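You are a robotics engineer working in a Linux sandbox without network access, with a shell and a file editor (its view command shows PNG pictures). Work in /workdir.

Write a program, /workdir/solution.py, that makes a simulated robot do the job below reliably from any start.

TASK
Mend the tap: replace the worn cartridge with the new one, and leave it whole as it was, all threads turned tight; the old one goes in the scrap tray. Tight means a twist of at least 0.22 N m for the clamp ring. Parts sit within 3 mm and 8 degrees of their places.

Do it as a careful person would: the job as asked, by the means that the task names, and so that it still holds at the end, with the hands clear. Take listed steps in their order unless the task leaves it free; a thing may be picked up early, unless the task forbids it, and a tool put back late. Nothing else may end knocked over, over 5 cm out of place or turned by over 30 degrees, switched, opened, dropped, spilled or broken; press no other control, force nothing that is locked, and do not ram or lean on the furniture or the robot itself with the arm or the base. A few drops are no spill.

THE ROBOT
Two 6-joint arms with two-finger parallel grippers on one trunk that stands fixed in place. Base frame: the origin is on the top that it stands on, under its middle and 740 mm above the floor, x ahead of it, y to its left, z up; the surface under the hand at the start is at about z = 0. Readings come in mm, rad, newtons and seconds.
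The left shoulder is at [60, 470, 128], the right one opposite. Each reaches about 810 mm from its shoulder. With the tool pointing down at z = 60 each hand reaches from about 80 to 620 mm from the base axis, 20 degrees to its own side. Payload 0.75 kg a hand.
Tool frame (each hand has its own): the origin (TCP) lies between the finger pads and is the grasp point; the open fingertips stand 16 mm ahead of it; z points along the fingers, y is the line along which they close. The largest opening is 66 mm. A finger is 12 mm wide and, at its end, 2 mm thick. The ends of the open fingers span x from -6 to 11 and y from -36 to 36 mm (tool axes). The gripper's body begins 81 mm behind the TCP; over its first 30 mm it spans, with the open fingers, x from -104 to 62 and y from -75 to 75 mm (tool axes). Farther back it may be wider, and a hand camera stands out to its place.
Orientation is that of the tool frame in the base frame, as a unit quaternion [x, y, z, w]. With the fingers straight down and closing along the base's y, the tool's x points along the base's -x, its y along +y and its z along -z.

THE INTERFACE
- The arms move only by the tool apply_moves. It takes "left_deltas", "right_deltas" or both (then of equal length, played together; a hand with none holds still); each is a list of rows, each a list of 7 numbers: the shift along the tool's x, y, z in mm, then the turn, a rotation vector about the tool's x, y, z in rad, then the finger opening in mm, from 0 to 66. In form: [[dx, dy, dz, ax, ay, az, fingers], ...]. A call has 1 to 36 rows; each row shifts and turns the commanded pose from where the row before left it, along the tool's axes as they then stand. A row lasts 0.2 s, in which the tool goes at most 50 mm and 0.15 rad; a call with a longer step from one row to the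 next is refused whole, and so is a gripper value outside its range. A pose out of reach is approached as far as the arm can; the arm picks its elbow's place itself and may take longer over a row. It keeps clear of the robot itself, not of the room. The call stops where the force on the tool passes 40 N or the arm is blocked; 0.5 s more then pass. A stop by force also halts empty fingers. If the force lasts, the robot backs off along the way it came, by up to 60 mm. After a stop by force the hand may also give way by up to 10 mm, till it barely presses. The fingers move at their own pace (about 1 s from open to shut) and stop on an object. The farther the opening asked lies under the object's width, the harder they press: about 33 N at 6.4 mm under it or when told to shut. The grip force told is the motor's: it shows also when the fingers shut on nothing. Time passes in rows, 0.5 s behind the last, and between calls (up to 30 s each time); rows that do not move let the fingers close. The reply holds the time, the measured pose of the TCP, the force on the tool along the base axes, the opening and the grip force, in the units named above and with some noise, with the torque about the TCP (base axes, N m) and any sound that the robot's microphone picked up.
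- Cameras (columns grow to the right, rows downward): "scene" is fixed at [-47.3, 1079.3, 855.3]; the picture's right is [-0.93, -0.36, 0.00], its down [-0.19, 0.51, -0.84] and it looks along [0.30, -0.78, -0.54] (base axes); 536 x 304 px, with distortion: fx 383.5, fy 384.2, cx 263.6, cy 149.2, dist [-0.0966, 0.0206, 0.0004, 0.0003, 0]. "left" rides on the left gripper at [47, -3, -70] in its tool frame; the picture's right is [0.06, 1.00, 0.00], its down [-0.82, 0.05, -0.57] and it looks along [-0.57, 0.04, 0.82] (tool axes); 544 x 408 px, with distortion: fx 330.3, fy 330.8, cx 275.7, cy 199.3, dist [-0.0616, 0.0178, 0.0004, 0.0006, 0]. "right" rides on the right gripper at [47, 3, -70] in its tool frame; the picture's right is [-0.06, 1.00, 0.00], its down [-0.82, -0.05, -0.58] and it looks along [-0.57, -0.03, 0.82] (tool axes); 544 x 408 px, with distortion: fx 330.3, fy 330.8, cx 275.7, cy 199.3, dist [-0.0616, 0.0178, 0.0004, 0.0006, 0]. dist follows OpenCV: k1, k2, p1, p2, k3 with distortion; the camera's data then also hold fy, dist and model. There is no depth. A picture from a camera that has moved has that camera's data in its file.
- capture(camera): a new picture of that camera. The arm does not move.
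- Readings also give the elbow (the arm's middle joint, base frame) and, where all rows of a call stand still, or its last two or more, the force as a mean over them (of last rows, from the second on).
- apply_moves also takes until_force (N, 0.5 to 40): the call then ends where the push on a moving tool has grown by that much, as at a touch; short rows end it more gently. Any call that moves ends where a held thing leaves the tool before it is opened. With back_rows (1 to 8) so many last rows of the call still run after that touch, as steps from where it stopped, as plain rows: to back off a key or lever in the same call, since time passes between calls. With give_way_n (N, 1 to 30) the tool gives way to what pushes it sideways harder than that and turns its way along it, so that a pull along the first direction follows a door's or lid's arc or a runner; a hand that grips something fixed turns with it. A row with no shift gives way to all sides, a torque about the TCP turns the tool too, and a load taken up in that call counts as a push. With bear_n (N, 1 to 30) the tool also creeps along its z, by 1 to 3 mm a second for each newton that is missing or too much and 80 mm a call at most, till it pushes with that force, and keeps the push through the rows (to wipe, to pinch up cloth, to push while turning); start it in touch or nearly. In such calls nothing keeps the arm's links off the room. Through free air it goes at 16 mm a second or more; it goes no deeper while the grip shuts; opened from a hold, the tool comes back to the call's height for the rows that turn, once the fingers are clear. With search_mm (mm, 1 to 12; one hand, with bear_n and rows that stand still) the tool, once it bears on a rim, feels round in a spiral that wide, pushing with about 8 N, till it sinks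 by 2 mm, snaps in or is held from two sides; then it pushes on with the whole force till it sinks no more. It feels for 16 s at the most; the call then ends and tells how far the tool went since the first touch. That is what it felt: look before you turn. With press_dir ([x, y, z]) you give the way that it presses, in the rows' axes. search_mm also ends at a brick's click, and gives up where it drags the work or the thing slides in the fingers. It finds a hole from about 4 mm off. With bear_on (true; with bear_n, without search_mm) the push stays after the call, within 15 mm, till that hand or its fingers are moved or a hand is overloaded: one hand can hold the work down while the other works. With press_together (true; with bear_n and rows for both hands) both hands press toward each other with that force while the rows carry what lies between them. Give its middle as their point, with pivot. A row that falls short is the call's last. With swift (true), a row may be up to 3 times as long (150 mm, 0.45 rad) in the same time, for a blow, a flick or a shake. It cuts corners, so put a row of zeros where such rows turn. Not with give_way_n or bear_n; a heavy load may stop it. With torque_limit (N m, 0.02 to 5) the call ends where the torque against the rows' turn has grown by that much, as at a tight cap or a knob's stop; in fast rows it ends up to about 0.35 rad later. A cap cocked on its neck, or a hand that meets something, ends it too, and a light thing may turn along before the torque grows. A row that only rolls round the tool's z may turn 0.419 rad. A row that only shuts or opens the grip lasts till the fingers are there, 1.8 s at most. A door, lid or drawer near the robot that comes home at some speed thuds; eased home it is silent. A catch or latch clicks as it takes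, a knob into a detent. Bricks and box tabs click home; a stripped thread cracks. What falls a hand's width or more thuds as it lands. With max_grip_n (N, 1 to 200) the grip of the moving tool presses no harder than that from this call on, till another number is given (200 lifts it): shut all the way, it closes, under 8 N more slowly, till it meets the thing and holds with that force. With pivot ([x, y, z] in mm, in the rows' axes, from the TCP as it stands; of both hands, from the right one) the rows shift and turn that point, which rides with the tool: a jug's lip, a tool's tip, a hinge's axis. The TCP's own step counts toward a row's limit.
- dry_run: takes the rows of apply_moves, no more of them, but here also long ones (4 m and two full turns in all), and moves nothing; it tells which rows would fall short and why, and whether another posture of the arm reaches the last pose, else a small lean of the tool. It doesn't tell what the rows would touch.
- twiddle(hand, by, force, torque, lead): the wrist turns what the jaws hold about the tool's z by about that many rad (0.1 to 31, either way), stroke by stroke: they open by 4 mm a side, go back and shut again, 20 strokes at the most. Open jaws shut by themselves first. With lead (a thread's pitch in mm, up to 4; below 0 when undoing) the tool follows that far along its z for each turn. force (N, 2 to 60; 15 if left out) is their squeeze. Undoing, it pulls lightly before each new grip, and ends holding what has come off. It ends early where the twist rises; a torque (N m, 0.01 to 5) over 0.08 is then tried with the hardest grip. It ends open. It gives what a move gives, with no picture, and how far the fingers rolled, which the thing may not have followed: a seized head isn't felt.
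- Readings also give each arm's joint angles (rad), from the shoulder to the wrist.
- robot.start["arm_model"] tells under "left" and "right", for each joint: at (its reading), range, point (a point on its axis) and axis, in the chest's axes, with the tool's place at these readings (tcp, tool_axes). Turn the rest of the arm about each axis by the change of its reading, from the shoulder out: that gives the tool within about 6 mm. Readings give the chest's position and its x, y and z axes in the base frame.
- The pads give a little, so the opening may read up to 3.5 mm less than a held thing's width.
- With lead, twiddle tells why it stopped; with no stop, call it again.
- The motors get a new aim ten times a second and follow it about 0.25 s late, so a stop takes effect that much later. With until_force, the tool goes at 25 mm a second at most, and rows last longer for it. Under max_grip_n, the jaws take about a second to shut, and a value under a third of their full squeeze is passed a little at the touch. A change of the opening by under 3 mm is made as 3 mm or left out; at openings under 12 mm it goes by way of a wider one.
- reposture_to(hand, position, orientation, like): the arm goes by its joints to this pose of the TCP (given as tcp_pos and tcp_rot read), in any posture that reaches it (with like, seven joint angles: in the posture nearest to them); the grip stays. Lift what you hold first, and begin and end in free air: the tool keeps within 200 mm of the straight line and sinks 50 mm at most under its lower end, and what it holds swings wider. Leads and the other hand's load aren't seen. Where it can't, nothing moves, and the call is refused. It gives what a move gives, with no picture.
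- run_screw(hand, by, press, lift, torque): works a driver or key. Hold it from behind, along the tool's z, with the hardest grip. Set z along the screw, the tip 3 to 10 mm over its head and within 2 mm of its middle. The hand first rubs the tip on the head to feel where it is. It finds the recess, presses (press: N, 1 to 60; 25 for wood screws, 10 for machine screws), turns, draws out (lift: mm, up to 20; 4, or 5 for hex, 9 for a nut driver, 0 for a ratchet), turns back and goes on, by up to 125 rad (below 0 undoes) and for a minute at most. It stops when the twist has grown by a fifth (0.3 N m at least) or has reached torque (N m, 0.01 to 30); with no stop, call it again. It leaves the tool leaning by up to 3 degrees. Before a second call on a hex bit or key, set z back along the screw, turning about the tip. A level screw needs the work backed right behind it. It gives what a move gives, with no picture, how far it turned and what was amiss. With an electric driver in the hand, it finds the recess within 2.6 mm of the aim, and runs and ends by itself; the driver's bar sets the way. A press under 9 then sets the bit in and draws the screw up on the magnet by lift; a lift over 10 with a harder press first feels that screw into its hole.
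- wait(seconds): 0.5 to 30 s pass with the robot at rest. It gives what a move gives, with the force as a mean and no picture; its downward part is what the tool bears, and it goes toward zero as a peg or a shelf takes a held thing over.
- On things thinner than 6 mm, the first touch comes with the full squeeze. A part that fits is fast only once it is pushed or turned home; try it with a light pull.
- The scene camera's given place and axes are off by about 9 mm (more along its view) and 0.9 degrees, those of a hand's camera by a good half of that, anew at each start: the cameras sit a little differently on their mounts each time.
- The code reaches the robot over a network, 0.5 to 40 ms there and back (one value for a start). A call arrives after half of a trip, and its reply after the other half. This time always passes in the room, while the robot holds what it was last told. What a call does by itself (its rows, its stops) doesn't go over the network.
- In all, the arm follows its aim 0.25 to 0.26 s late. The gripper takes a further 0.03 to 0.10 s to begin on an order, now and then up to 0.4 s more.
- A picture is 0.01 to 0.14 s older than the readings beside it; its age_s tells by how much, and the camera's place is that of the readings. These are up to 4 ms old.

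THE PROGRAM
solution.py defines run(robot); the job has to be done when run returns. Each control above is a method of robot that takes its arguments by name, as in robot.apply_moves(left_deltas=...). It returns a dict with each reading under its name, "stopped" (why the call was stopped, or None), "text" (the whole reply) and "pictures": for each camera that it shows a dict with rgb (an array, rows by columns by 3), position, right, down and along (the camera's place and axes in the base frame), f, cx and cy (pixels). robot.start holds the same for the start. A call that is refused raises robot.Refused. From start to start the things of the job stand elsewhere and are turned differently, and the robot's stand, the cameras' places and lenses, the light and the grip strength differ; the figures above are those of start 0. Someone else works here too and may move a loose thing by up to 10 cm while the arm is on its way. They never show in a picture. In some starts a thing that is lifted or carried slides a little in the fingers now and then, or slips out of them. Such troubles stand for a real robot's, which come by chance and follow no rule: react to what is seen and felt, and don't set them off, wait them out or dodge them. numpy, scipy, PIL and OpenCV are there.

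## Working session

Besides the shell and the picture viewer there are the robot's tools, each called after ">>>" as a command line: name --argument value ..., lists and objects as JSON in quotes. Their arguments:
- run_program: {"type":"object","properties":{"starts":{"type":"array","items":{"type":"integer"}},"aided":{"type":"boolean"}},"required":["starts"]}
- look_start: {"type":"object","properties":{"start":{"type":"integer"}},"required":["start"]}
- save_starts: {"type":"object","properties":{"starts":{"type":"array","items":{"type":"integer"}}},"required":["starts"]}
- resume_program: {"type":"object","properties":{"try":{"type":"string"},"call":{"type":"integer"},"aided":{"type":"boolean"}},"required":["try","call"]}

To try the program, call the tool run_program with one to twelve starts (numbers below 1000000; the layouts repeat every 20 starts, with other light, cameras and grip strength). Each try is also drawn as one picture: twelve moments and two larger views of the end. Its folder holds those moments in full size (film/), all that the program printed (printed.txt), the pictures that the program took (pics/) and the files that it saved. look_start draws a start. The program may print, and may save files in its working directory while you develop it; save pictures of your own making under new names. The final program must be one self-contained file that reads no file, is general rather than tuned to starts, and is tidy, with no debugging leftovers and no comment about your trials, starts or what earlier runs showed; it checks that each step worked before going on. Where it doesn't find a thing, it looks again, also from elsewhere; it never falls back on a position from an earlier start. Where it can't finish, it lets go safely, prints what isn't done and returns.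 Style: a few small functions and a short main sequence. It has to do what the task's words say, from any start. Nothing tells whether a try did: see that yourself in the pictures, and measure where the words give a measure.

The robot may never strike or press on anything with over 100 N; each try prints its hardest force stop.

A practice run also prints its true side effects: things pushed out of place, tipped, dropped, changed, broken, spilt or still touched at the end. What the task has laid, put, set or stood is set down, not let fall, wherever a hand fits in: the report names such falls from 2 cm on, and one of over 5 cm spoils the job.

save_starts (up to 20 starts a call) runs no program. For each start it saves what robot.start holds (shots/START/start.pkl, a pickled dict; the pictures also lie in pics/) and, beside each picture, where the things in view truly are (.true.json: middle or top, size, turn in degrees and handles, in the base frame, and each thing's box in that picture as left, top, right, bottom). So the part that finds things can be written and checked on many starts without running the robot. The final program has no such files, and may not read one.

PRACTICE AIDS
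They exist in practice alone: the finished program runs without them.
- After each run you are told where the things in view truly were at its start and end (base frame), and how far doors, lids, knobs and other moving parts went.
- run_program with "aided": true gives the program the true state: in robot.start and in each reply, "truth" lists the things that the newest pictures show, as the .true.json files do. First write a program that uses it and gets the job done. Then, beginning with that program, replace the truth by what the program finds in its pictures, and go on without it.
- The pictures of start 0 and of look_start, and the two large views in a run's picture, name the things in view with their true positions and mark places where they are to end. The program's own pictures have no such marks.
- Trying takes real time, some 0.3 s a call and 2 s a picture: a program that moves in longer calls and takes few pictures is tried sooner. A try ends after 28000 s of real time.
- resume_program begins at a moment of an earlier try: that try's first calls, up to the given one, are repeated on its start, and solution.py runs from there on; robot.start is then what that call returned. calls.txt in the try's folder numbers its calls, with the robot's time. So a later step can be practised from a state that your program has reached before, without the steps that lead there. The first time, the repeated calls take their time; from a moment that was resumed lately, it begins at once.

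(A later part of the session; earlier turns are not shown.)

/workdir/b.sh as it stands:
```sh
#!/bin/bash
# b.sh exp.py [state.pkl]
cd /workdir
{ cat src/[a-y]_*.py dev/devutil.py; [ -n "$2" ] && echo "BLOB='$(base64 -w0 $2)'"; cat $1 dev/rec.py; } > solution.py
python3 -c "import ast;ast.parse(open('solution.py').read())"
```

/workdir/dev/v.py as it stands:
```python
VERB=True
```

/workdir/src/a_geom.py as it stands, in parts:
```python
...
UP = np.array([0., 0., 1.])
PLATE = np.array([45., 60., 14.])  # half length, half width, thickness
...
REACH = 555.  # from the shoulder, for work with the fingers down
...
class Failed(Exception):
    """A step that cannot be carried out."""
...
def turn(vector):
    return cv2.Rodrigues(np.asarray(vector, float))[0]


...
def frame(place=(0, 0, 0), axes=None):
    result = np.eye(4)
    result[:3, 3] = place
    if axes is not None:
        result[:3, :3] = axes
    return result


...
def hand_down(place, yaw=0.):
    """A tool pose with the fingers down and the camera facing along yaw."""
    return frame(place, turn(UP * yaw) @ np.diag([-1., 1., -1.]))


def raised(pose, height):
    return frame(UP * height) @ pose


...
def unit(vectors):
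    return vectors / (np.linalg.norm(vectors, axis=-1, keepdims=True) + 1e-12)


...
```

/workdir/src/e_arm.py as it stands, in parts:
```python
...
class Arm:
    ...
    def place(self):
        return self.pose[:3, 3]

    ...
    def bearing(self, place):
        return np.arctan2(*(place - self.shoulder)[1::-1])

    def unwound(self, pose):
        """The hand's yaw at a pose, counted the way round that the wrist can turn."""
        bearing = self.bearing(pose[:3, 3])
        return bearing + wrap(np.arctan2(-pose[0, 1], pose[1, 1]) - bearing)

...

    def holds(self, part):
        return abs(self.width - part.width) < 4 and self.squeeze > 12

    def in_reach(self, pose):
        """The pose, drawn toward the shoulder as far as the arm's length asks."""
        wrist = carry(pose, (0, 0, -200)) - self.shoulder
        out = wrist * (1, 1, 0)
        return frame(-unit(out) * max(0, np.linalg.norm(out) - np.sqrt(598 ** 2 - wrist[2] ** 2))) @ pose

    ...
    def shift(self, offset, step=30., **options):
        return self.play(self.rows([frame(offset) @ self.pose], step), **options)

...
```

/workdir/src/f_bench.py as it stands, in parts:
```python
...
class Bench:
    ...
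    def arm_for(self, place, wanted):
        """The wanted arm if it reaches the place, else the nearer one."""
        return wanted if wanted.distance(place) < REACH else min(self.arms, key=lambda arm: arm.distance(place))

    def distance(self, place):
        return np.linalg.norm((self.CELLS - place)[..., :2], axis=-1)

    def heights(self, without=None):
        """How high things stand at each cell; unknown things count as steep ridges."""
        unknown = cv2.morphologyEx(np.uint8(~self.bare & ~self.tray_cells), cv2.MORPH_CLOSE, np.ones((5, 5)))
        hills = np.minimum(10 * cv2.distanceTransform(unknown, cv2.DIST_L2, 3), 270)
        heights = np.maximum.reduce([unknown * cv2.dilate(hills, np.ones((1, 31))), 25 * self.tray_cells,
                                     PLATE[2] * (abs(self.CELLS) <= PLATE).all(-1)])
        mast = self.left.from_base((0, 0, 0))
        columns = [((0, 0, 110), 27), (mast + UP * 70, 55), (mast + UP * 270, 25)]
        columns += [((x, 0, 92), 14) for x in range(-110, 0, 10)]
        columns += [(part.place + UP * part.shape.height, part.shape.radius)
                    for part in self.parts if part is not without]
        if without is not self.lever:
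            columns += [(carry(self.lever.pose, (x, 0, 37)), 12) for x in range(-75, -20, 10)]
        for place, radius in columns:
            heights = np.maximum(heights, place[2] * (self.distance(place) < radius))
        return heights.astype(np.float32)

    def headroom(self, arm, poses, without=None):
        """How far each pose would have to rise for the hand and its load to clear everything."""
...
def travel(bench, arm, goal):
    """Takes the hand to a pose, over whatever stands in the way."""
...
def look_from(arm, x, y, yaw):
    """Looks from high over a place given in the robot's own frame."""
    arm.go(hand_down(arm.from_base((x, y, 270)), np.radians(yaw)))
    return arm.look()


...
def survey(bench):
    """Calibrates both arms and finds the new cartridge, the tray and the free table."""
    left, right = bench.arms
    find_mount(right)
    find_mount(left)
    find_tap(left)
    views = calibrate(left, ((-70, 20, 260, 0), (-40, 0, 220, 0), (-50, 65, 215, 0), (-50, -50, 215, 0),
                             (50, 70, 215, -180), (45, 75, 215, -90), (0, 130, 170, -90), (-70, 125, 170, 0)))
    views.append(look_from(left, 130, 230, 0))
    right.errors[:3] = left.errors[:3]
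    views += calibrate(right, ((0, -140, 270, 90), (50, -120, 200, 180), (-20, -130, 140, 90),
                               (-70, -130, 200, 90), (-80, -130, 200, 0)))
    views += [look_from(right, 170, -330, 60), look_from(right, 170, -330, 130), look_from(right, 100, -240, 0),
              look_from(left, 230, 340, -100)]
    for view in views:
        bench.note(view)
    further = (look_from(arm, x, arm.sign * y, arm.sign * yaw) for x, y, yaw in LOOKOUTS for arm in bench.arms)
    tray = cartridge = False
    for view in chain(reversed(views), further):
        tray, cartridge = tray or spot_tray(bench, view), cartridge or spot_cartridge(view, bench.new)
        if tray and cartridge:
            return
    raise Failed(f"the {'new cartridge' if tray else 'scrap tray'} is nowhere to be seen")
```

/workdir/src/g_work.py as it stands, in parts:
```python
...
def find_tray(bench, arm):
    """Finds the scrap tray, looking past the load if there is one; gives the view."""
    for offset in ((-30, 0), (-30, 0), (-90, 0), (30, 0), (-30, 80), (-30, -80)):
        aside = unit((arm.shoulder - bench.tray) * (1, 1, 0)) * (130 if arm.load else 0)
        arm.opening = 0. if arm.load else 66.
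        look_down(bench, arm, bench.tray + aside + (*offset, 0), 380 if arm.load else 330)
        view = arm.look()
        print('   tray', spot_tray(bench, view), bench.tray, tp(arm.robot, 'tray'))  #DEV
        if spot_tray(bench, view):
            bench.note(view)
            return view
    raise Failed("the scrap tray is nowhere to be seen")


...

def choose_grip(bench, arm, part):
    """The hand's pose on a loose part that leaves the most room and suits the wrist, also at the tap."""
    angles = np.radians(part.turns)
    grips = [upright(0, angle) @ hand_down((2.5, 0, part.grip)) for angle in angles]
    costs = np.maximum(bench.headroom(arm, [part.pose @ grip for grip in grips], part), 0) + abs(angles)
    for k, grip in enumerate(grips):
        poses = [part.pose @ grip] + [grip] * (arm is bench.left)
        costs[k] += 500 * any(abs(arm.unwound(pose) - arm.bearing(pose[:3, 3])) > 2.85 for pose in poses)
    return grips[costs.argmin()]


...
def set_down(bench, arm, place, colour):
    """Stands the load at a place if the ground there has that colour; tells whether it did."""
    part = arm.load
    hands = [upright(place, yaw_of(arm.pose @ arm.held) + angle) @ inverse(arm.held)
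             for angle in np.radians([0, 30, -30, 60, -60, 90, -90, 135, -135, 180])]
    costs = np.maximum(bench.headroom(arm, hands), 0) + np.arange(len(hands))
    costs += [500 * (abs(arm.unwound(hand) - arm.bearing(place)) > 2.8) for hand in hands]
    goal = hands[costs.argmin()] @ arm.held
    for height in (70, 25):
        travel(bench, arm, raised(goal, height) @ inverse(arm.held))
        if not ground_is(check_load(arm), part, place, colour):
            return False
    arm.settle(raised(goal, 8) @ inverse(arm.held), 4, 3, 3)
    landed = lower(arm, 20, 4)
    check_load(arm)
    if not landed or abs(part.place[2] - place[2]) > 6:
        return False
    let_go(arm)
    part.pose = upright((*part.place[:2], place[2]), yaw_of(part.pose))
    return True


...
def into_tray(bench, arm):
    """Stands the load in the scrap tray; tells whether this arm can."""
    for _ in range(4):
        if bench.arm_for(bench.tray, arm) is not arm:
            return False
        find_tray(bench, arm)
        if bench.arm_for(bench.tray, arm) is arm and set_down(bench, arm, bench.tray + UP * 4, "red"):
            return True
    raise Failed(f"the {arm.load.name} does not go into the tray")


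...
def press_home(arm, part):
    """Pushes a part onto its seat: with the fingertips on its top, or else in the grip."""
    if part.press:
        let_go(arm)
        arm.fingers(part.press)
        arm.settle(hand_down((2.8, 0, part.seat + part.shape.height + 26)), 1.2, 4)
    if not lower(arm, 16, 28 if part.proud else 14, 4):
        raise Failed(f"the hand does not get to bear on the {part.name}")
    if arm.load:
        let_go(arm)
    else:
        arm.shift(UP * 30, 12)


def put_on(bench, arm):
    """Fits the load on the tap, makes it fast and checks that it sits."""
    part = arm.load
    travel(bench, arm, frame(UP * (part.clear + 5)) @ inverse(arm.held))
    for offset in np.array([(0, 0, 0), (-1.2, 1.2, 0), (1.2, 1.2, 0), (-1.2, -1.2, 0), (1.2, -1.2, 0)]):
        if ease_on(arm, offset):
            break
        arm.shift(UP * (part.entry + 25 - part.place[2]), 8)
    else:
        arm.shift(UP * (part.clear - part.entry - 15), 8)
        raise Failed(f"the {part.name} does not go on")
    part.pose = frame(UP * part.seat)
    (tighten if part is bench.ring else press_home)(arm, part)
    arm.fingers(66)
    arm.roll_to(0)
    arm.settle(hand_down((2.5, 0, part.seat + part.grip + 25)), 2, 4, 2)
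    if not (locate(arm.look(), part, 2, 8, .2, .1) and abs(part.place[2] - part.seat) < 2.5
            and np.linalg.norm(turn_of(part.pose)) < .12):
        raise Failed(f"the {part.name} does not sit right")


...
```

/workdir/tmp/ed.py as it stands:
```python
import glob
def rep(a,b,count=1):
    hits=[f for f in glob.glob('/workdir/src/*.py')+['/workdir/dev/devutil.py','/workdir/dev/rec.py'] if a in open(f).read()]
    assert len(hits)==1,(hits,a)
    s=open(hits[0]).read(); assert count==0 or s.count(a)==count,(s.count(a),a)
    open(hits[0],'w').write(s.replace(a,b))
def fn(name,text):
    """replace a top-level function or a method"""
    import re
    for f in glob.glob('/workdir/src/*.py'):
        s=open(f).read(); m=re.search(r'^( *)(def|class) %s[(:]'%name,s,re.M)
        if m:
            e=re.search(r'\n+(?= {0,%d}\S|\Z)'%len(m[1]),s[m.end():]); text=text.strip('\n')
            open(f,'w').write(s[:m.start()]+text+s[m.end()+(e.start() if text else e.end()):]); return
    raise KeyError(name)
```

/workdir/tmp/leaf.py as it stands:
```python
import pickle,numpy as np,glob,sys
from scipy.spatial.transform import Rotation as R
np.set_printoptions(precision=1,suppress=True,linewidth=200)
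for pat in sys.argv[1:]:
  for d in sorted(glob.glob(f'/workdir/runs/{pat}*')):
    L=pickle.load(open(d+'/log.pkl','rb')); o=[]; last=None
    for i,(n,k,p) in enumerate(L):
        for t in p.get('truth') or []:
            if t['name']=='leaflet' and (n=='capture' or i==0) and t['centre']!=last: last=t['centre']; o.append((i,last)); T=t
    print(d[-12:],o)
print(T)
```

View /workdir/tmp/a.png

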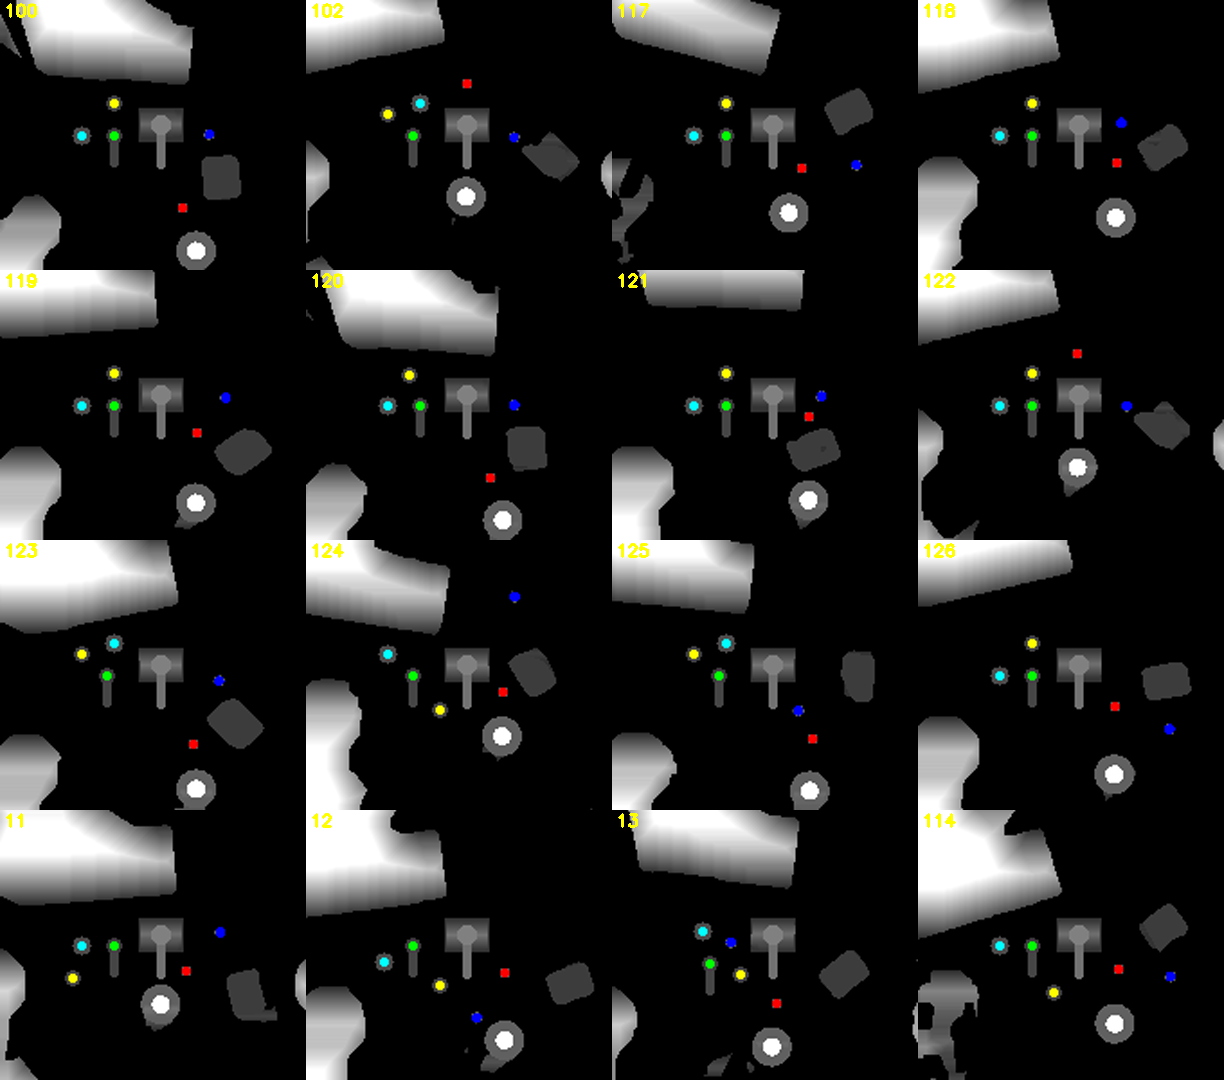

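```bash
cd /workdir && cat > tmp/e7.py <<'EOF'
from ed import *
rep('''        unknown = cv2.morphologyEx(np.uint8(~self.bare & ~self.tray_cells), cv2.MORPH_CLOSE, np.ones((5, 5)))
        hills = np.minimum(10 * cv2.distanceTransform(unknown, cv2.DIST_L2, 3), 270)
        heights = np.maximum.reduce([unknown * cv2.dilate(hills, np.ones((1, 31))), 25 * self.tray_cells,
                                     PLATE[2] * (abs(self.CELLS) <= PLATE).all(-1)])
''','''        plate = (abs(self.CELLS) <= PLATE).all(-1)
        unknown = cv2.morphologyEx(np.uint8(~(self.bare | plate | self.tray_cells)), cv2.MORPH_CLOSE, np.ones((5, 5)))
        hills = np.minimum(10 * cv2.distanceTransform(unknown, cv2.DIST_L2, 3), 270)
        heights = unknown * cv2.dilate(hills, np.ones((1, 31))) + 25 * self.tray_cells + PLATE[2] * plate
''')
rep('''    views += [look_from(right, 170, -330, 60), look_from(right, 170, -330, 130), look_from(right, 100, -240, 0),
              look_from(left, 230, 340, -100)]
''','''    views += [look_from(left, 230, 340, -100), look_from(right, 170, -330, 130), look_from(right, 170, -330, 60),
              look_from(right, 100, -240, 0)]
''')
fn('choose_grip','''
def awkwardness(bench, arm, hands, part):
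    """For each pose of the hand, how much it lacks in room, in reach and in the wrist's travel."""
    short = [np.linalg.norm(arm.in_reach(hand) - hand) for hand in hands]
    wound = [abs(arm.unwound(hand) - arm.bearing(hand[:3, 3])) > 2.8 for hand in hands]
    return np.maximum(bench.headroom(arm, hands, part), 0) + 10 * np.array(short) + 500 * np.array(wound)


def choose_grip(bench, arm, part):
    """The hand's pose on a loose part that suits best, for the left hand also at the tap."""
    options = [(yaw, lean) for yaw in np.radians(part.turns) for lean in (0, .3, -.3)]
    grips = [hand_down(UP * part.grip, yaw) @ frame(0, turn((0, lean, 0))) @ PAD for yaw, lean in options]
    costs = np.abs(options) @ (1, 200) + awkwardness(bench, arm, [part.pose @ grip for grip in grips], part)
    if arm is bench.left:
        costs += [500 * (abs(arm.unwound(grip) - arm.bearing(np.zeros(3))) > 2.85) for grip in grips]
    return grips[costs.argmin()]
''')
rep('''def raised(''','''PAD = frame((-2.5, 0, 0))  # the TCP, from the middle of the fingertips


def raised(''')
rep('''    costs = np.maximum(bench.headroom(arm, hands), 0) + np.arange(len(hands))
    costs += [500 * (abs(arm.unwound(hand) - arm.bearing(place)) > 2.8) for hand in hands]
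    goal = hands[costs.argmin()] @ arm.held
''','''    goal = hands[np.argmin(awkwardness(bench, arm, hands, part) + np.arange(len(hands)))] @ arm.held
''')
rep('''    if not landed or abs(part.place[2] - place[2]) > 6:
        return False
''','''    if not landed or np.linalg.norm((part.place - place) / (15, 15, 7)) > 1:
        return False
''')
rep('''        if bench.arm_for(bench.tray, arm) is arm and set_down(bench, arm, bench.tray + UP * 4, "red"):
''','''        spot = bench.tray + UP * 4 + arm.inward(bench.tray) * np.clip(arm.distance(bench.tray) - REACH, 0, 18)
        if bench.arm_for(bench.tray, arm) is arm and set_down(bench, arm, spot, "red"):
''')
rep('unit((arm.shoulder - bench.tray) * (1, 1, 0)) * (130','arm.inward(bench.tray) * (130')
rep('''    def holds(self''','''    def inward(self, place):
        return unit((self.shoulder - place) * (1, 1, 0))

    def holds(self''')
rep('''    part = arm.load
    travel(bench, arm, frame(UP * (part.clear + 5))''','''    part, arm.sounds = arm.load, ""
    travel(bench, arm, frame(UP * (part.clear + 5))''')
rep('''    else:
        arm.shift(UP * 30, 12)
''','''    else:
        arm.shift(UP * 30, 12)
    if part.proud and "snap" not in arm.sounds:
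        raise Failed(f"the {part.name} has not snapped home")
''')
rep('part.seat + part.grip + 25)), 2, 4, 2)','part.seat + part.grip + 12)), 2, 4, 2)')
rep('abs(part.place[2] - part.seat) < 2.5','abs(part.place[2] - part.seat) < 3')
EOF
(cd tmp && python3 e7.py); ./b.sh dev/v.py
```

```text
(no output)
```

>>> run_program --starts '[127,128,129,130,131,132,133,134,135,136,137,138]' --aided true

```text
start 127: the program ran to its end; ended at 723 s after 443 calls; force stops 0; side effects: none; picture: runs/025_start127/film.png
truly, at the start (base frame, mm): new cartridge middle [218.0, -82.0, 33.0], turned -178.0 degrees; tap lever middle [220.0, 100.0, 157.0], turned -90.0 degrees; chrome shroud middle [250.0, 100.0, 115.0], turned -90.0 degrees; scrap tray top [257.0, -230.0, 4.0], turned -122.0 degrees; leaflet middle [486.0, 223.0, 133.0], turned -109.0 degrees; scrap tray middle [257.0, -230.0, 13.0], turned -122.0 degrees
truly, at the end (base frame, mm): tap lever middle [220.0, 100.0, 157.0], turned -90.0 degrees; chrome shroud middle [250.0, 100.0, 115.0], turned -90.0 degrees; worn cartridge middle [256.0, -231.0, 37.0], turned -119.0 degrees; scrap tray top [257.0, -230.0, 4.0], turned -122.0 degrees; scrap tray middle [257.0, -230.0, 13.0], turned -122.0 degrees; leaflet middle [486.0, 223.0, 133.0], turned -109.0 degrees
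343 Trying again: the shroud is no longer where it was.

start 128: the program ran to its end; ended at 658 s after 418 calls; force stops 0; side effects: none; picture: runs/025_start128/film.png
truly, at the start (base frame, mm): new cartridge middle [285.0, -36.0, 33.0], turned 162.0 degrees; tap lever middle [220.0, 100.0, 157.0], turned -90.0 degrees; chrome shroud middle [250.0, 100.0, 115.0], turned -90.0 degrees; scrap tray top [137.0, -86.0, 4.0], turned 25.0 degrees; leaflet middle [480.0, 394.0, 133.0], turned -82.0 degrees; scrap tray middle [137.0, -86.0, 13.0], turned 25.0 degrees
truly, at the end (base frame, mm): tap lever middle [220.0, 100.0, 157.0], turned -89.0 degrees; chrome shroud middle [250.0, 100.0, 115.0], turned -90.0 degrees; worn cartridge middle [136.0, -87.0, 37.0], turned -68.0 degrees; scrap tray top [137.0, -86.0, 4.0], turned 25.0 degrees; scrap tray middle [137.0, -86.0, 13.0], turned 25.0 degrees; leaflet middle [480.0, 394.0, 133.0], turned -82.0 degrees

start 129: the program ran to its end; ended at 684 s after 424 calls; force stops 0; side effects: none; picture: runs/025_start129/film.png
truly, at the start (base frame, mm): new cartridge middle [172.0, -9.0, 33.0], turned 156.0 degrees; tap lever middle [320.0, 100.0, 157.0], turned -90.0 degrees; chrome shroud middle [350.0, 100.0, 115.0], turned -90.0 degrees; scrap tray top [293.0, -173.0, 4.0], turned 176.0 degrees; scrap tray middle [293.0, -173.0, 13.0], turned 176.0 degrees; leaflet middle [683.0, 272.0, 133.0], turned -92.0 degrees
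truly, at the end (base frame, mm): tap lever middle [320.0, 101.0, 158.0], turned -91.0 degrees; chrome shroud middle [350.0, 100.0, 115.0], turned -91.0 degrees; worn cartridge middle [283.0, -170.0, 37.0], turned -93.0 degrees; scrap tray top [293.0, -173.0, 4.0], turned 176.0 degrees; scrap tray middle [293.0, -173.0, 13.0], turned 176.0 degrees

start 130: the program ran to its end; ended at 644 s after 403 calls; force stops 0; side effects: none; picture: runs/025_start130/film.png
truly, at the start (base frame, mm): new cartridge middle [245.0, -16.0, 33.0], turned -164.0 degrees; tap lever middle [220.0, 100.0, 157.0], turned -90.0 degrees; chrome shroud middle [250.0, 100.0, 115.0], turned -90.0 degrees; scrap tray top [156.0, -208.0, 4.0], turned -62.0 degrees; leaflet middle [547.0, 250.0, 133.0], turned -94.0 degrees; scrap tray middle [156.0, -208.0, 13.0], turned -62.0 degrees
truly, at the end (base frame, mm): tap lever middle [220.0, 100.0, 157.0], turned -90.0 degrees; chrome shroud middle [250.0, 100.0, 115.0], turned -91.0 degrees; worn cartridge middle [158.0, -207.0, 37.0], turned -88.0 degrees; scrap tray top [156.0, -208.0, 4.0], turned -62.0 degrees; scrap tray middle [156.0, -208.0, 13.0], turned -62.0 degrees; leaflet middle [547.0, 250.0, 133.0], turned -94.0 degrees

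start 131: the program ran to its end; ended at 702 s after 463 calls; force stops 0; side effects: none; picture: runs/025_start131/film.png
truly, at the start (base frame, mm): new cartridge middle [207.0, -163.0, 33.0], turned 180.0 degrees; tap lever middle [170.0, 0.0, 157.0], turned -90.0 degrees; chrome shroud middle [200.0, 0.0, 115.0], turned -90.0 degrees; scrap tray top [39.0, -234.0, 4.0], turned 12.0 degrees; leaflet middle [390.0, 172.0, 133.0], turned -86.0 degrees; scrap tray middle [39.0, -234.0, 13.0], turned 12.0 degrees
truly, at the end (base frame, mm): tap lever middle [170.0, 0.0, 157.0], turned -90.0 degrees; chrome shroud middle [200.0, 0.0, 115.0], turned -90.0 degrees; worn cartridge middle [42.0, -235.0, 37.0], turned -66.0 degrees; scrap tray top [39.0, -234.0, 4.0], turned 12.0 degrees; leaflet middle [390.0, 172.0, 133.0], turned -86.0 degrees; scrap tray middle [39.0, -234.0, 13.0], turned 12.0 degrees
313 Trying again: the ring is no longer where it was.

start 132: the program ran to its end; ended at 470 s after 334 calls; force stops 0; side effects: none; picture: runs/025_start132/film.png
truly, at the start (base frame, mm): new cartridge middle [72.0, 73.0, 33.0], turned -47.0 degrees; tap lever middle [270.0, 100.0, 157.0], turned -90.0 degrees; chrome shroud middle [300.0, 100.0, 115.0], turned -90.0 degrees; scrap tray top [166.0, -187.0, 4.0], turned -70.0 degrees; leaflet middle [466.0, 373.0, 133.0], turned -82.0 degrees; scrap tray middle [166.0, -187.0, 13.0], turned -70.0 degrees
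truly, at the end (base frame, mm): new cartridge middle [299.0, 99.0, 125.0], turned -90.0 degrees; tap lever middle [243.0, 228.0, 18.0], turned -90.0 degrees; clamp ring middle [265.0, 371.0, 22.0], turned 92.0 degrees; chrome shroud middle [230.0, 310.0, 23.0], turned -91.0 degrees; worn cartridge middle [168.0, -187.0, 37.0], turned -94.0 degrees; scrap tray top [166.0, -187.0, 4.0], turned -70.0 degrees; leaflet middle [466.0, 373.0, 133.0], turned -82.0 degrees; scrap tray middle [166.0, -187.0, 13.0], turned -70.0 degrees
276 Trying again: the ring is no longer where it was.
291 Trying again: the ring is slipping from the fingers.
299 Trying again: the ring is no longer where it was.
312 Trying again: the ring is no longer where it was.
321 Trying again: the ring is no longer where it was.
334 Trying again: the ring is no longer where it was.
334 Stopped, as the ring is no longer where it was. Not done:

start 133: the program ran to its end; ended at 636 s after 399 calls; force stops 0; side effects: none; picture: runs/025_start133/film.png
truly, at the start (base frame, mm): new cartridge middle [275.0, 117.0, 33.0], turned 7.0 degrees; tap lever middle [270.0, 0.0, 157.0], turned -90.0 degrees; chrome shroud middle [300.0, 0.0, 115.0], turned -90.0 degrees; scrap tray middle [193.0, -197.0, 13.0], turned -51.0 degrees; leaflet middle [547.0, 146.0, 133.0], turned -97.0 degrees
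truly, at the end (base frame, mm): tap lever middle [270.0, -1.0, 157.0], turned -89.0 degrees; chrome shroud middle [300.0, 0.0, 115.0], turned -89.0 degrees; worn cartridge middle [191.0, -196.0, 37.0], turned -84.0 degrees; scrap tray top [193.0, -197.0, 4.0], turned -51.0 degrees; scrap tray middle [193.0, -197.0, 13.0], turned -51.0 degrees; leaflet middle [547.0, 146.0, 133.0], turned -97.0 degrees

start 134: the program ran to its end; ended at 718 s after 444 calls; force stops 0; side effects: none; picture: runs/025_start134/film.png
truly, at the start (base frame, mm): new cartridge middle [137.0, -153.0, 33.0], turned 92.0 degrees; tap lever middle [220.0, 100.0, 157.0], turned -90.0 degrees; chrome shroud middle [250.0, 100.0, 115.0], turned -90.0 degrees; scrap tray top [272.0, -130.0, 4.0], turned -54.0 degrees; leaflet middle [390.0, 371.0, 133.0], turned -73.0 degrees; scrap tray middle [272.0, -130.0, 13.0], turned -54.0 degrees
truly, at the end (base frame, mm): tap lever middle [220.0, 100.0, 157.0], turned -89.0 degrees; chrome shroud middle [250.0, 100.0, 115.0], turned -93.0 degrees; worn cartridge middle [270.0, -130.0, 37.0], turned -93.0 degrees; scrap tray top [272.0, -130.0, 4.0], turned -54.0 degrees; leaflet middle [390.0, 371.0, 133.0], turned -73.0 degrees; scrap tray middle [272.0, -130.0, 13.0], turned -54.0 degrees

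start 135: the program ran to its end; ended at 676 s after 430 calls; force stops 1, the hardest at 40 N; side effects: none; picture: runs/025_start135/film.png
truly, at the start (base frame, mm): new cartridge middle [245.0, -54.0, 33.0], turned -175.0 degrees; tap lever middle [220.0, 100.0, 157.0], turned -90.0 degrees; chrome shroud middle [250.0, 100.0, 115.0], turned -90.0 degrees; leaflet middle [448.0, 249.0, 133.0], turned -91.0 degrees
truly, at the end (base frame, mm): tap lever middle [220.0, 100.0, 157.0], turned -89.0 degrees; chrome shroud middle [250.0, 100.0, 115.0], turned -91.0 degrees; worn cartridge middle [90.0, -135.0, 37.0], turned -76.0 degrees; leaflet middle [448.0, 249.0, 133.0], turned -91.0 degrees; scrap tray middle [89.0, -135.0, 13.0], turned -100.0 degrees

start 136: the program ran to its end; ended at 707 s after 459 calls; force stops 0; side effects: none; picture: runs/025_start136/film.png
truly, at the start (base frame, mm): new cartridge middle [153.0, -130.0, 33.0], turned -9.0 degrees; tap lever middle [320.0, 100.0, 157.0], turned -90.0 degrees; chrome shroud middle [350.0, 100.0, 115.0], turned -90.0 degrees; scrap tray top [297.0, -129.0, 4.0], turned -146.0 degrees; scrap tray middle [297.0, -129.0, 13.0], turned -146.0 degrees; leaflet middle [527.0, 296.0, 133.0], turned -93.0 degrees
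truly, at the end (base frame, mm): tap lever middle [320.0, 100.0, 157.0], turned -90.0 degrees; chrome shroud middle [350.0, 100.0, 115.0], turned -91.0 degrees; worn cartridge middle [293.0, -128.0, 37.0], turned -108.0 degrees; scrap tray top [297.0, -129.0, 4.0], turned -146.0 degrees; scrap tray middle [297.0, -129.0, 13.0], turned -146.0 degrees; leaflet middle [527.0, 296.0, 133.0], turned -93.0 degrees

start 137: the program ran to its end; ended at 687 s after 441 calls; force stops 0; side effects: none; picture: runs/025_start137/film.png
truly, at the start (base frame, mm): new cartridge middle [140.0, -182.0, 33.0], turned -96.0 degrees; tap lever middle [220.0, 50.0, 157.0], turned -90.0 degrees; chrome shroud middle [250.0, 50.0, 115.0], turned -90.0 degrees; scrap tray top [292.0, -161.0, 4.0], turned -64.0 degrees; scrap tray middle [292.0, -161.0, 13.0], turned -64.0 degrees; leaflet middle [528.0, 250.0, 133.0], turned -105.0 degrees
truly, at the end (base frame, mm): tap lever middle [220.0, 50.0, 157.0], turned -90.0 degrees; chrome shroud middle [250.0, 50.0, 115.0], turned -91.0 degrees; worn cartridge middle [289.0, -160.0, 37.0], turned -104.0 degrees; scrap tray top [292.0, -161.0, 4.0], turned -64.0 degrees; scrap tray middle [292.0, -161.0, 13.0], turned -64.0 degrees; leaflet middle [528.0, 250.0, 133.0], turned -105.0 degrees

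start 138: the program ran to its end; ended at 658 s after 412 calls; force stops 0; side effects: none; picture: runs/025_start138/film.png
truly, at the start (base frame, mm): new cartridge middle [251.0, -19.0, 33.0], turned -36.0 degrees; tap lever middle [220.0, 100.0, 157.0], turned -90.0 degrees; chrome shroud middle [250.0, 100.0, 115.0], turned -90.0 degrees; scrap tray top [186.0, -130.0, 4.0], turned -59.0 degrees; leaflet middle [470.0, 373.0, 133.0], turned -77.0 degrees; scrap tray middle [186.0, -130.0, 13.0], turned -59.0 degrees
truly, at the end (base frame, mm): tap lever middle [220.0, 100.0, 157.0], turned -90.0 degrees; chrome shroud middle [250.0, 100.0, 115.0], turned -89.0 degrees; worn cartridge middle [182.0, -129.0, 37.0], turned -77.0 degrees; scrap tray top [186.0, -130.0, 4.0], turned -59.0 degrees; scrap tray middle [186.0, -130.0, 13.0], turned -59.0 degrees; leaflet middle [470.0, 373.0, 133.0], turned -77.0 degrees
260 Trying again: the ring is no longer where it was.
```

```bash
cd /workdir; python3 tmp/stat.py 025;  python3 tmp/leaf.py 025 | grep -E '\), \('; grep -h "  tray" runs/025*/dev.txt | sed 's/  */ /g' | cut -c1-70
```

```text
025_start127 {'new': 92.1, 'T': 0.53, 'ring': 98.0, 'shroud': 91.7, 'lever': 140.8} 4 [3, 3, 5, 2] snap@18.9 lower
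025_start128 {'new': 93.0, 'T': 0.46, 'ring': 99.0, 'shroud': 92.6, 'lever': 141.2} 4 [3, 3, 4, 3] snap@22.0 lower
025_start129 {'new': 92.2, 'T': 0.53, 'ring': 97.7, 'shroud': 91.3, 'lever': 139.9} 4 [4, 3, 5, 2] snap@22.3 lower
025_start130 {'new': 92.8, 'T': 0.52, 'ring': 97.9, 'shroud': 91.2, 'lever': 139.8} 4 [3, 3, 4, 3] snap@21.3 lower
025_start131 {'new': 91.9, 'T': 0.49, 'ring': 97.5, 'shroud': 91.4, 'lever': 140.0} 4 [3, 3, 4, 2] snap@26.5 lower
025_start132 {'new': 92.0} 0 [2] 291:left
025_start133 {'new': 92.8, 'T': 0.56, 'ring': 98.7, 'shroud': 92.5, 'lever': 141.1} 4 [2, 3, 5, 2] snap@20.7 lower
025_start134 {'new': 92.9, 'T': 0.55, 'ring': 98.6, 'shroud': 91.2, 'lever': 140.5} 4 [3, 3, 4, 3] snap@22.9 lower
025_start135 {'new': 92.2, 'T': 0.6, 'ring': 98.3, 'shroud': 92.2, 'lever': 140.9} 4 [3, 3, 5, 3] snap@20.9 lower 376:FORCE
025_start136 {'new': 91.6, 'T': 0.48, 'ring': 98.1, 'shroud': 91.7, 'lever': 140.5} 5 [3, 3, 4, 2] snap@28.9 lower
025_start137 {'new': 92.9, 'T': 0.46, 'ring': 98.5, 'shroud': 91.8, 'lever': 140.3} 4 [3, 3, 4, 2] snap@21.4 lower
025_start138 {'new': 92.4, 'T': 0.46, 'ring': 98.8, 'shroud': 92.4, 'lever': 141.2} 4 [3, 3, 4, 2] snap@21.4 lower
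('held', 'lever') [0.43 0.43 0.44 0.45 0.45 0.45 0.45 0.45] 0.49
('held', 'new') [0.45 0.46 0.47 0.47 0.47 0.47 0.48 0.48] 0.55
('held', 'ring') [0.42 0.43 0.43 0.45 0.45 0.45 0.46 0.46] 0.53
('held', 'shroud') [0.41 0.42 0.43 0.43 0.44 0.45 0.45 0.46] 0.53
('held', 'worn') [0.34 0.36 0.36 0.37 0.38 0.38 0.39 0.39] 0.45
('locate', 'lever') [0.43 0.44 0.44 0.44 0.44 0.45 0.45 0.45] 0.48
('locate', 'new') [0.37 0.4  0.4  0.4  0.4  0.4  0.41 0.41] 0.53
('locate', 'ring') [-0.28 -0.27 -0.27 -0.27 -0.26 -0.24 -0.24 -0.23] 0.53
('locate', 'shroud') [-0.28 -0.28  0.37  0.39  0.4   0.41  0.42  0.42] 0.48
('locate', 'worn') [0.37 0.42 0.43 0.43 0.43 0.44 0.44 0.44] 0.48
[190] tray False [ -8.73 -324.18 0. ] [ 7. -330. 0.5] yaw -32 tilt 0
[192] tray False [ -17.63 -318.14 0. ] [ 7. -330. 0.5] yaw -32 tilt 0
[194] tray False [ 17.08 -370.29 0. ] [ 7. -330. 0.5] yaw -32 tilt 0
[196] tray True [ 4.89 -334.02 0. ] [ 7. -330. 0.5] yaw -32 tilt 0
[211] tray True [ 7.2 -332.36 0. ] [ 7. -330. 0.5] yaw -32 tilt 0
[442] tray True [ 6.61 -332.7 0. ] [ 7. -330. 0.5] yaw -32 tilt 0
[197] tray True [-111.78 -188.96 0. ] [-113. -186. 0.5] yaw 115 tilt 0
[211] tray True [-112.25 -187.91 0. ] [-113. -186. 0.5] yaw 115 tilt 0
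[417] tray True [-111.71 -187.66 0. ] [-113. -186. 0.5] yaw 115 tilt 0
[212] tray False [ -68.07 -275.64 0. ] [ -57. -273. 0.5] yaw -94 tilt 
[214] tray True [ -63.5 -275.21 0. ] [ -57. -273. 0.5] yaw -94 tilt 0
[228] tray True [ -55.61 -275.2 0. ] [ -57. -273. 0.5] yaw -94 tilt 0
[423] tray True [ -55.26 -275.43 0. ] [ -57. -273. 0.5] yaw -94 tilt 0
[195] tray False [-141.21 -299.07 0. ] [ -94. -308. 0.5] yaw 28 tilt 0
[197] tray False [-141.21 -299.07 0. ] [ -94. -308. 0.5] yaw 28 tilt 0
[199] tray False [-103.78 -293.48 0. ] [ -94. -308. 0.5] yaw 28 tilt 0
[201] tray True [ -91.94 -309.74 0. ] [ -94. -308. 0.5] yaw 28 tilt 0
[216] tray True [ -92.89 -309.72 0. ] [ -94. -308. 0.5] yaw 28 tilt 0
[402] tray True [ -91.94 -309.86 0. ] [ -94. -308. 0.5] yaw 28 tilt 0
[225] tray False [-187.64 -241.18 0. ] [-161. -234. 0.5] yaw 102 tilt 
[227] tray False [-207.15 -240.63 0. ] [-161. -234. 0.5] yaw 102 tilt 
[229] tray False [-206. -207.63 0. ] [-161. -234. 0.5] yaw 102 tilt 0
[231] tray True [-159.93 -234.95 0. ] [-161. -234. 0.5] yaw 102 tilt 0
[245] tray True [-161.1 -234.17 0. ] [-161. -234. 0.5] yaw 102 tilt 0
[462] tray True [-160.9 -233.79 0. ] [-161. -234. 0.5] yaw 102 tilt 0
[211] tray False [-168.3 -285.17 0. ] [-134. -287. 0.5] yaw 20 tilt 0
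[213] tray False [-168.3 -285.17 0. ] [-134. -287. 0.5] yaw 20 tilt 0
[215] tray False [-130.79 -305.07 0. ] [-134. -287. 0.5] yaw 20 tilt 0
[217] tray True [-134.29 -286.23 0. ] [-134. -287. 0.5] yaw 20 tilt 0
[231] tray True [-133.78 -287.06 0. ] [-134. -287. 0.5] yaw 20 tilt 0
[200] tray True [-108.53 -197.91 0. ] [-107. -197. 0.5] yaw 39 tilt 0
[215] tray True [-106.34 -198.09 0. ] [-107. -197. 0.5] yaw 39 tilt 0
[398] tray True [-106.21 -197.71 0. ] [-107. -197. 0.5] yaw 39 tilt 0
[202] tray True [ 20.16 -230.23 0. ] [ 22. -230. 0.5] yaw 36 tilt 0
[217] tray True [ 22.97 -231.1 0. ] [ 22. -230. 0.5] yaw 36 tilt 0
[443] tray True [ 22.82 -231.41 0. ] [ 22. -230. 0.5] yaw 36 tilt 0
[195] tray False [-184.11 -235.82 0. ] [-161. -235. 0.5] yaw -10 tilt 
[197] tray False [-184.11 -235.82 0. ] [-161. -235. 0.5] yaw -10 tilt 
[199] tray False [-168.68 -215.76 0. ] [-161. -235. 0.5] yaw -10 tilt 
[201] tray True [-157.63 -238.02 0. ] [-161. -235. 0.5] yaw -10 tilt 0
[216] tray True [-159.16 -238.4 0. ] [-161. -235. 0.5] yaw -10 tilt 0
[429] tray True [-158.92 -238.39 0. ] [-161. -235. 0.5] yaw -10 tilt 0
[222] tray False [ -77.23 -216.17 0. ] [ -53. -229. 0.5] yaw -56 tilt 
[224] tray False [ -83.04 -216.77 0. ] [ -53. -229. 0.5] yaw -56 tilt 
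[226] tray False [ -33.73 -268.97 0. ] [ -53. -229. 0.5] yaw -56 tilt 
[228] tray True [ -48.8 -233.18 0. ] [ -53. -229. 0.5] yaw -56 tilt 0
[240] tray True [ -50.31 -232.5 0. ] [ -53. -229. 0.5] yaw -56 tilt 0
[458] tray True [ -50.33 -232.42 0. ] [ -53. -229. 0.5] yaw -56 tilt 0
[203] tray False [ 37.34 -206.12 0. ] [ 42. -211. 0.5] yaw 26 tilt 0
[205] tray False [ 35.21 -202.31 0. ] [ 42. -211. 0.5] yaw 26 tilt 0
[207] tray False [ 35.21 -202.31 0. ] [ 42. -211. 0.5] yaw 26 tilt 0
[209] tray True [ 41.59 -213.85 0. ] [ 42. -211. 0.5] yaw 26 tilt 0
[224] tray True [ 42.44 -213.21 0. ] [ 42. -211. 0.5] yaw 26 tilt 0
[440] tray True [ 42.62 -212.99 0. ] [ 42. -211. 0.5] yaw 26 tilt 0
[200] tray False [ -65.54 -226.94 0. ] [ -64. -230. 0.5] yaw 31 tilt 0
[202] tray True [ -65.19 -229.15 0. ] [ -64. -230. 0.5] yaw 31 tilt 0
[216] tray True [ -62.24 -233.03 0. ] [ -64. -230. 0.5] yaw 31 tilt 0
[411] tray True [ -61.81 -232.5 0. ] [ -64. -230. 0.5] yaw 31 tilt 0
```

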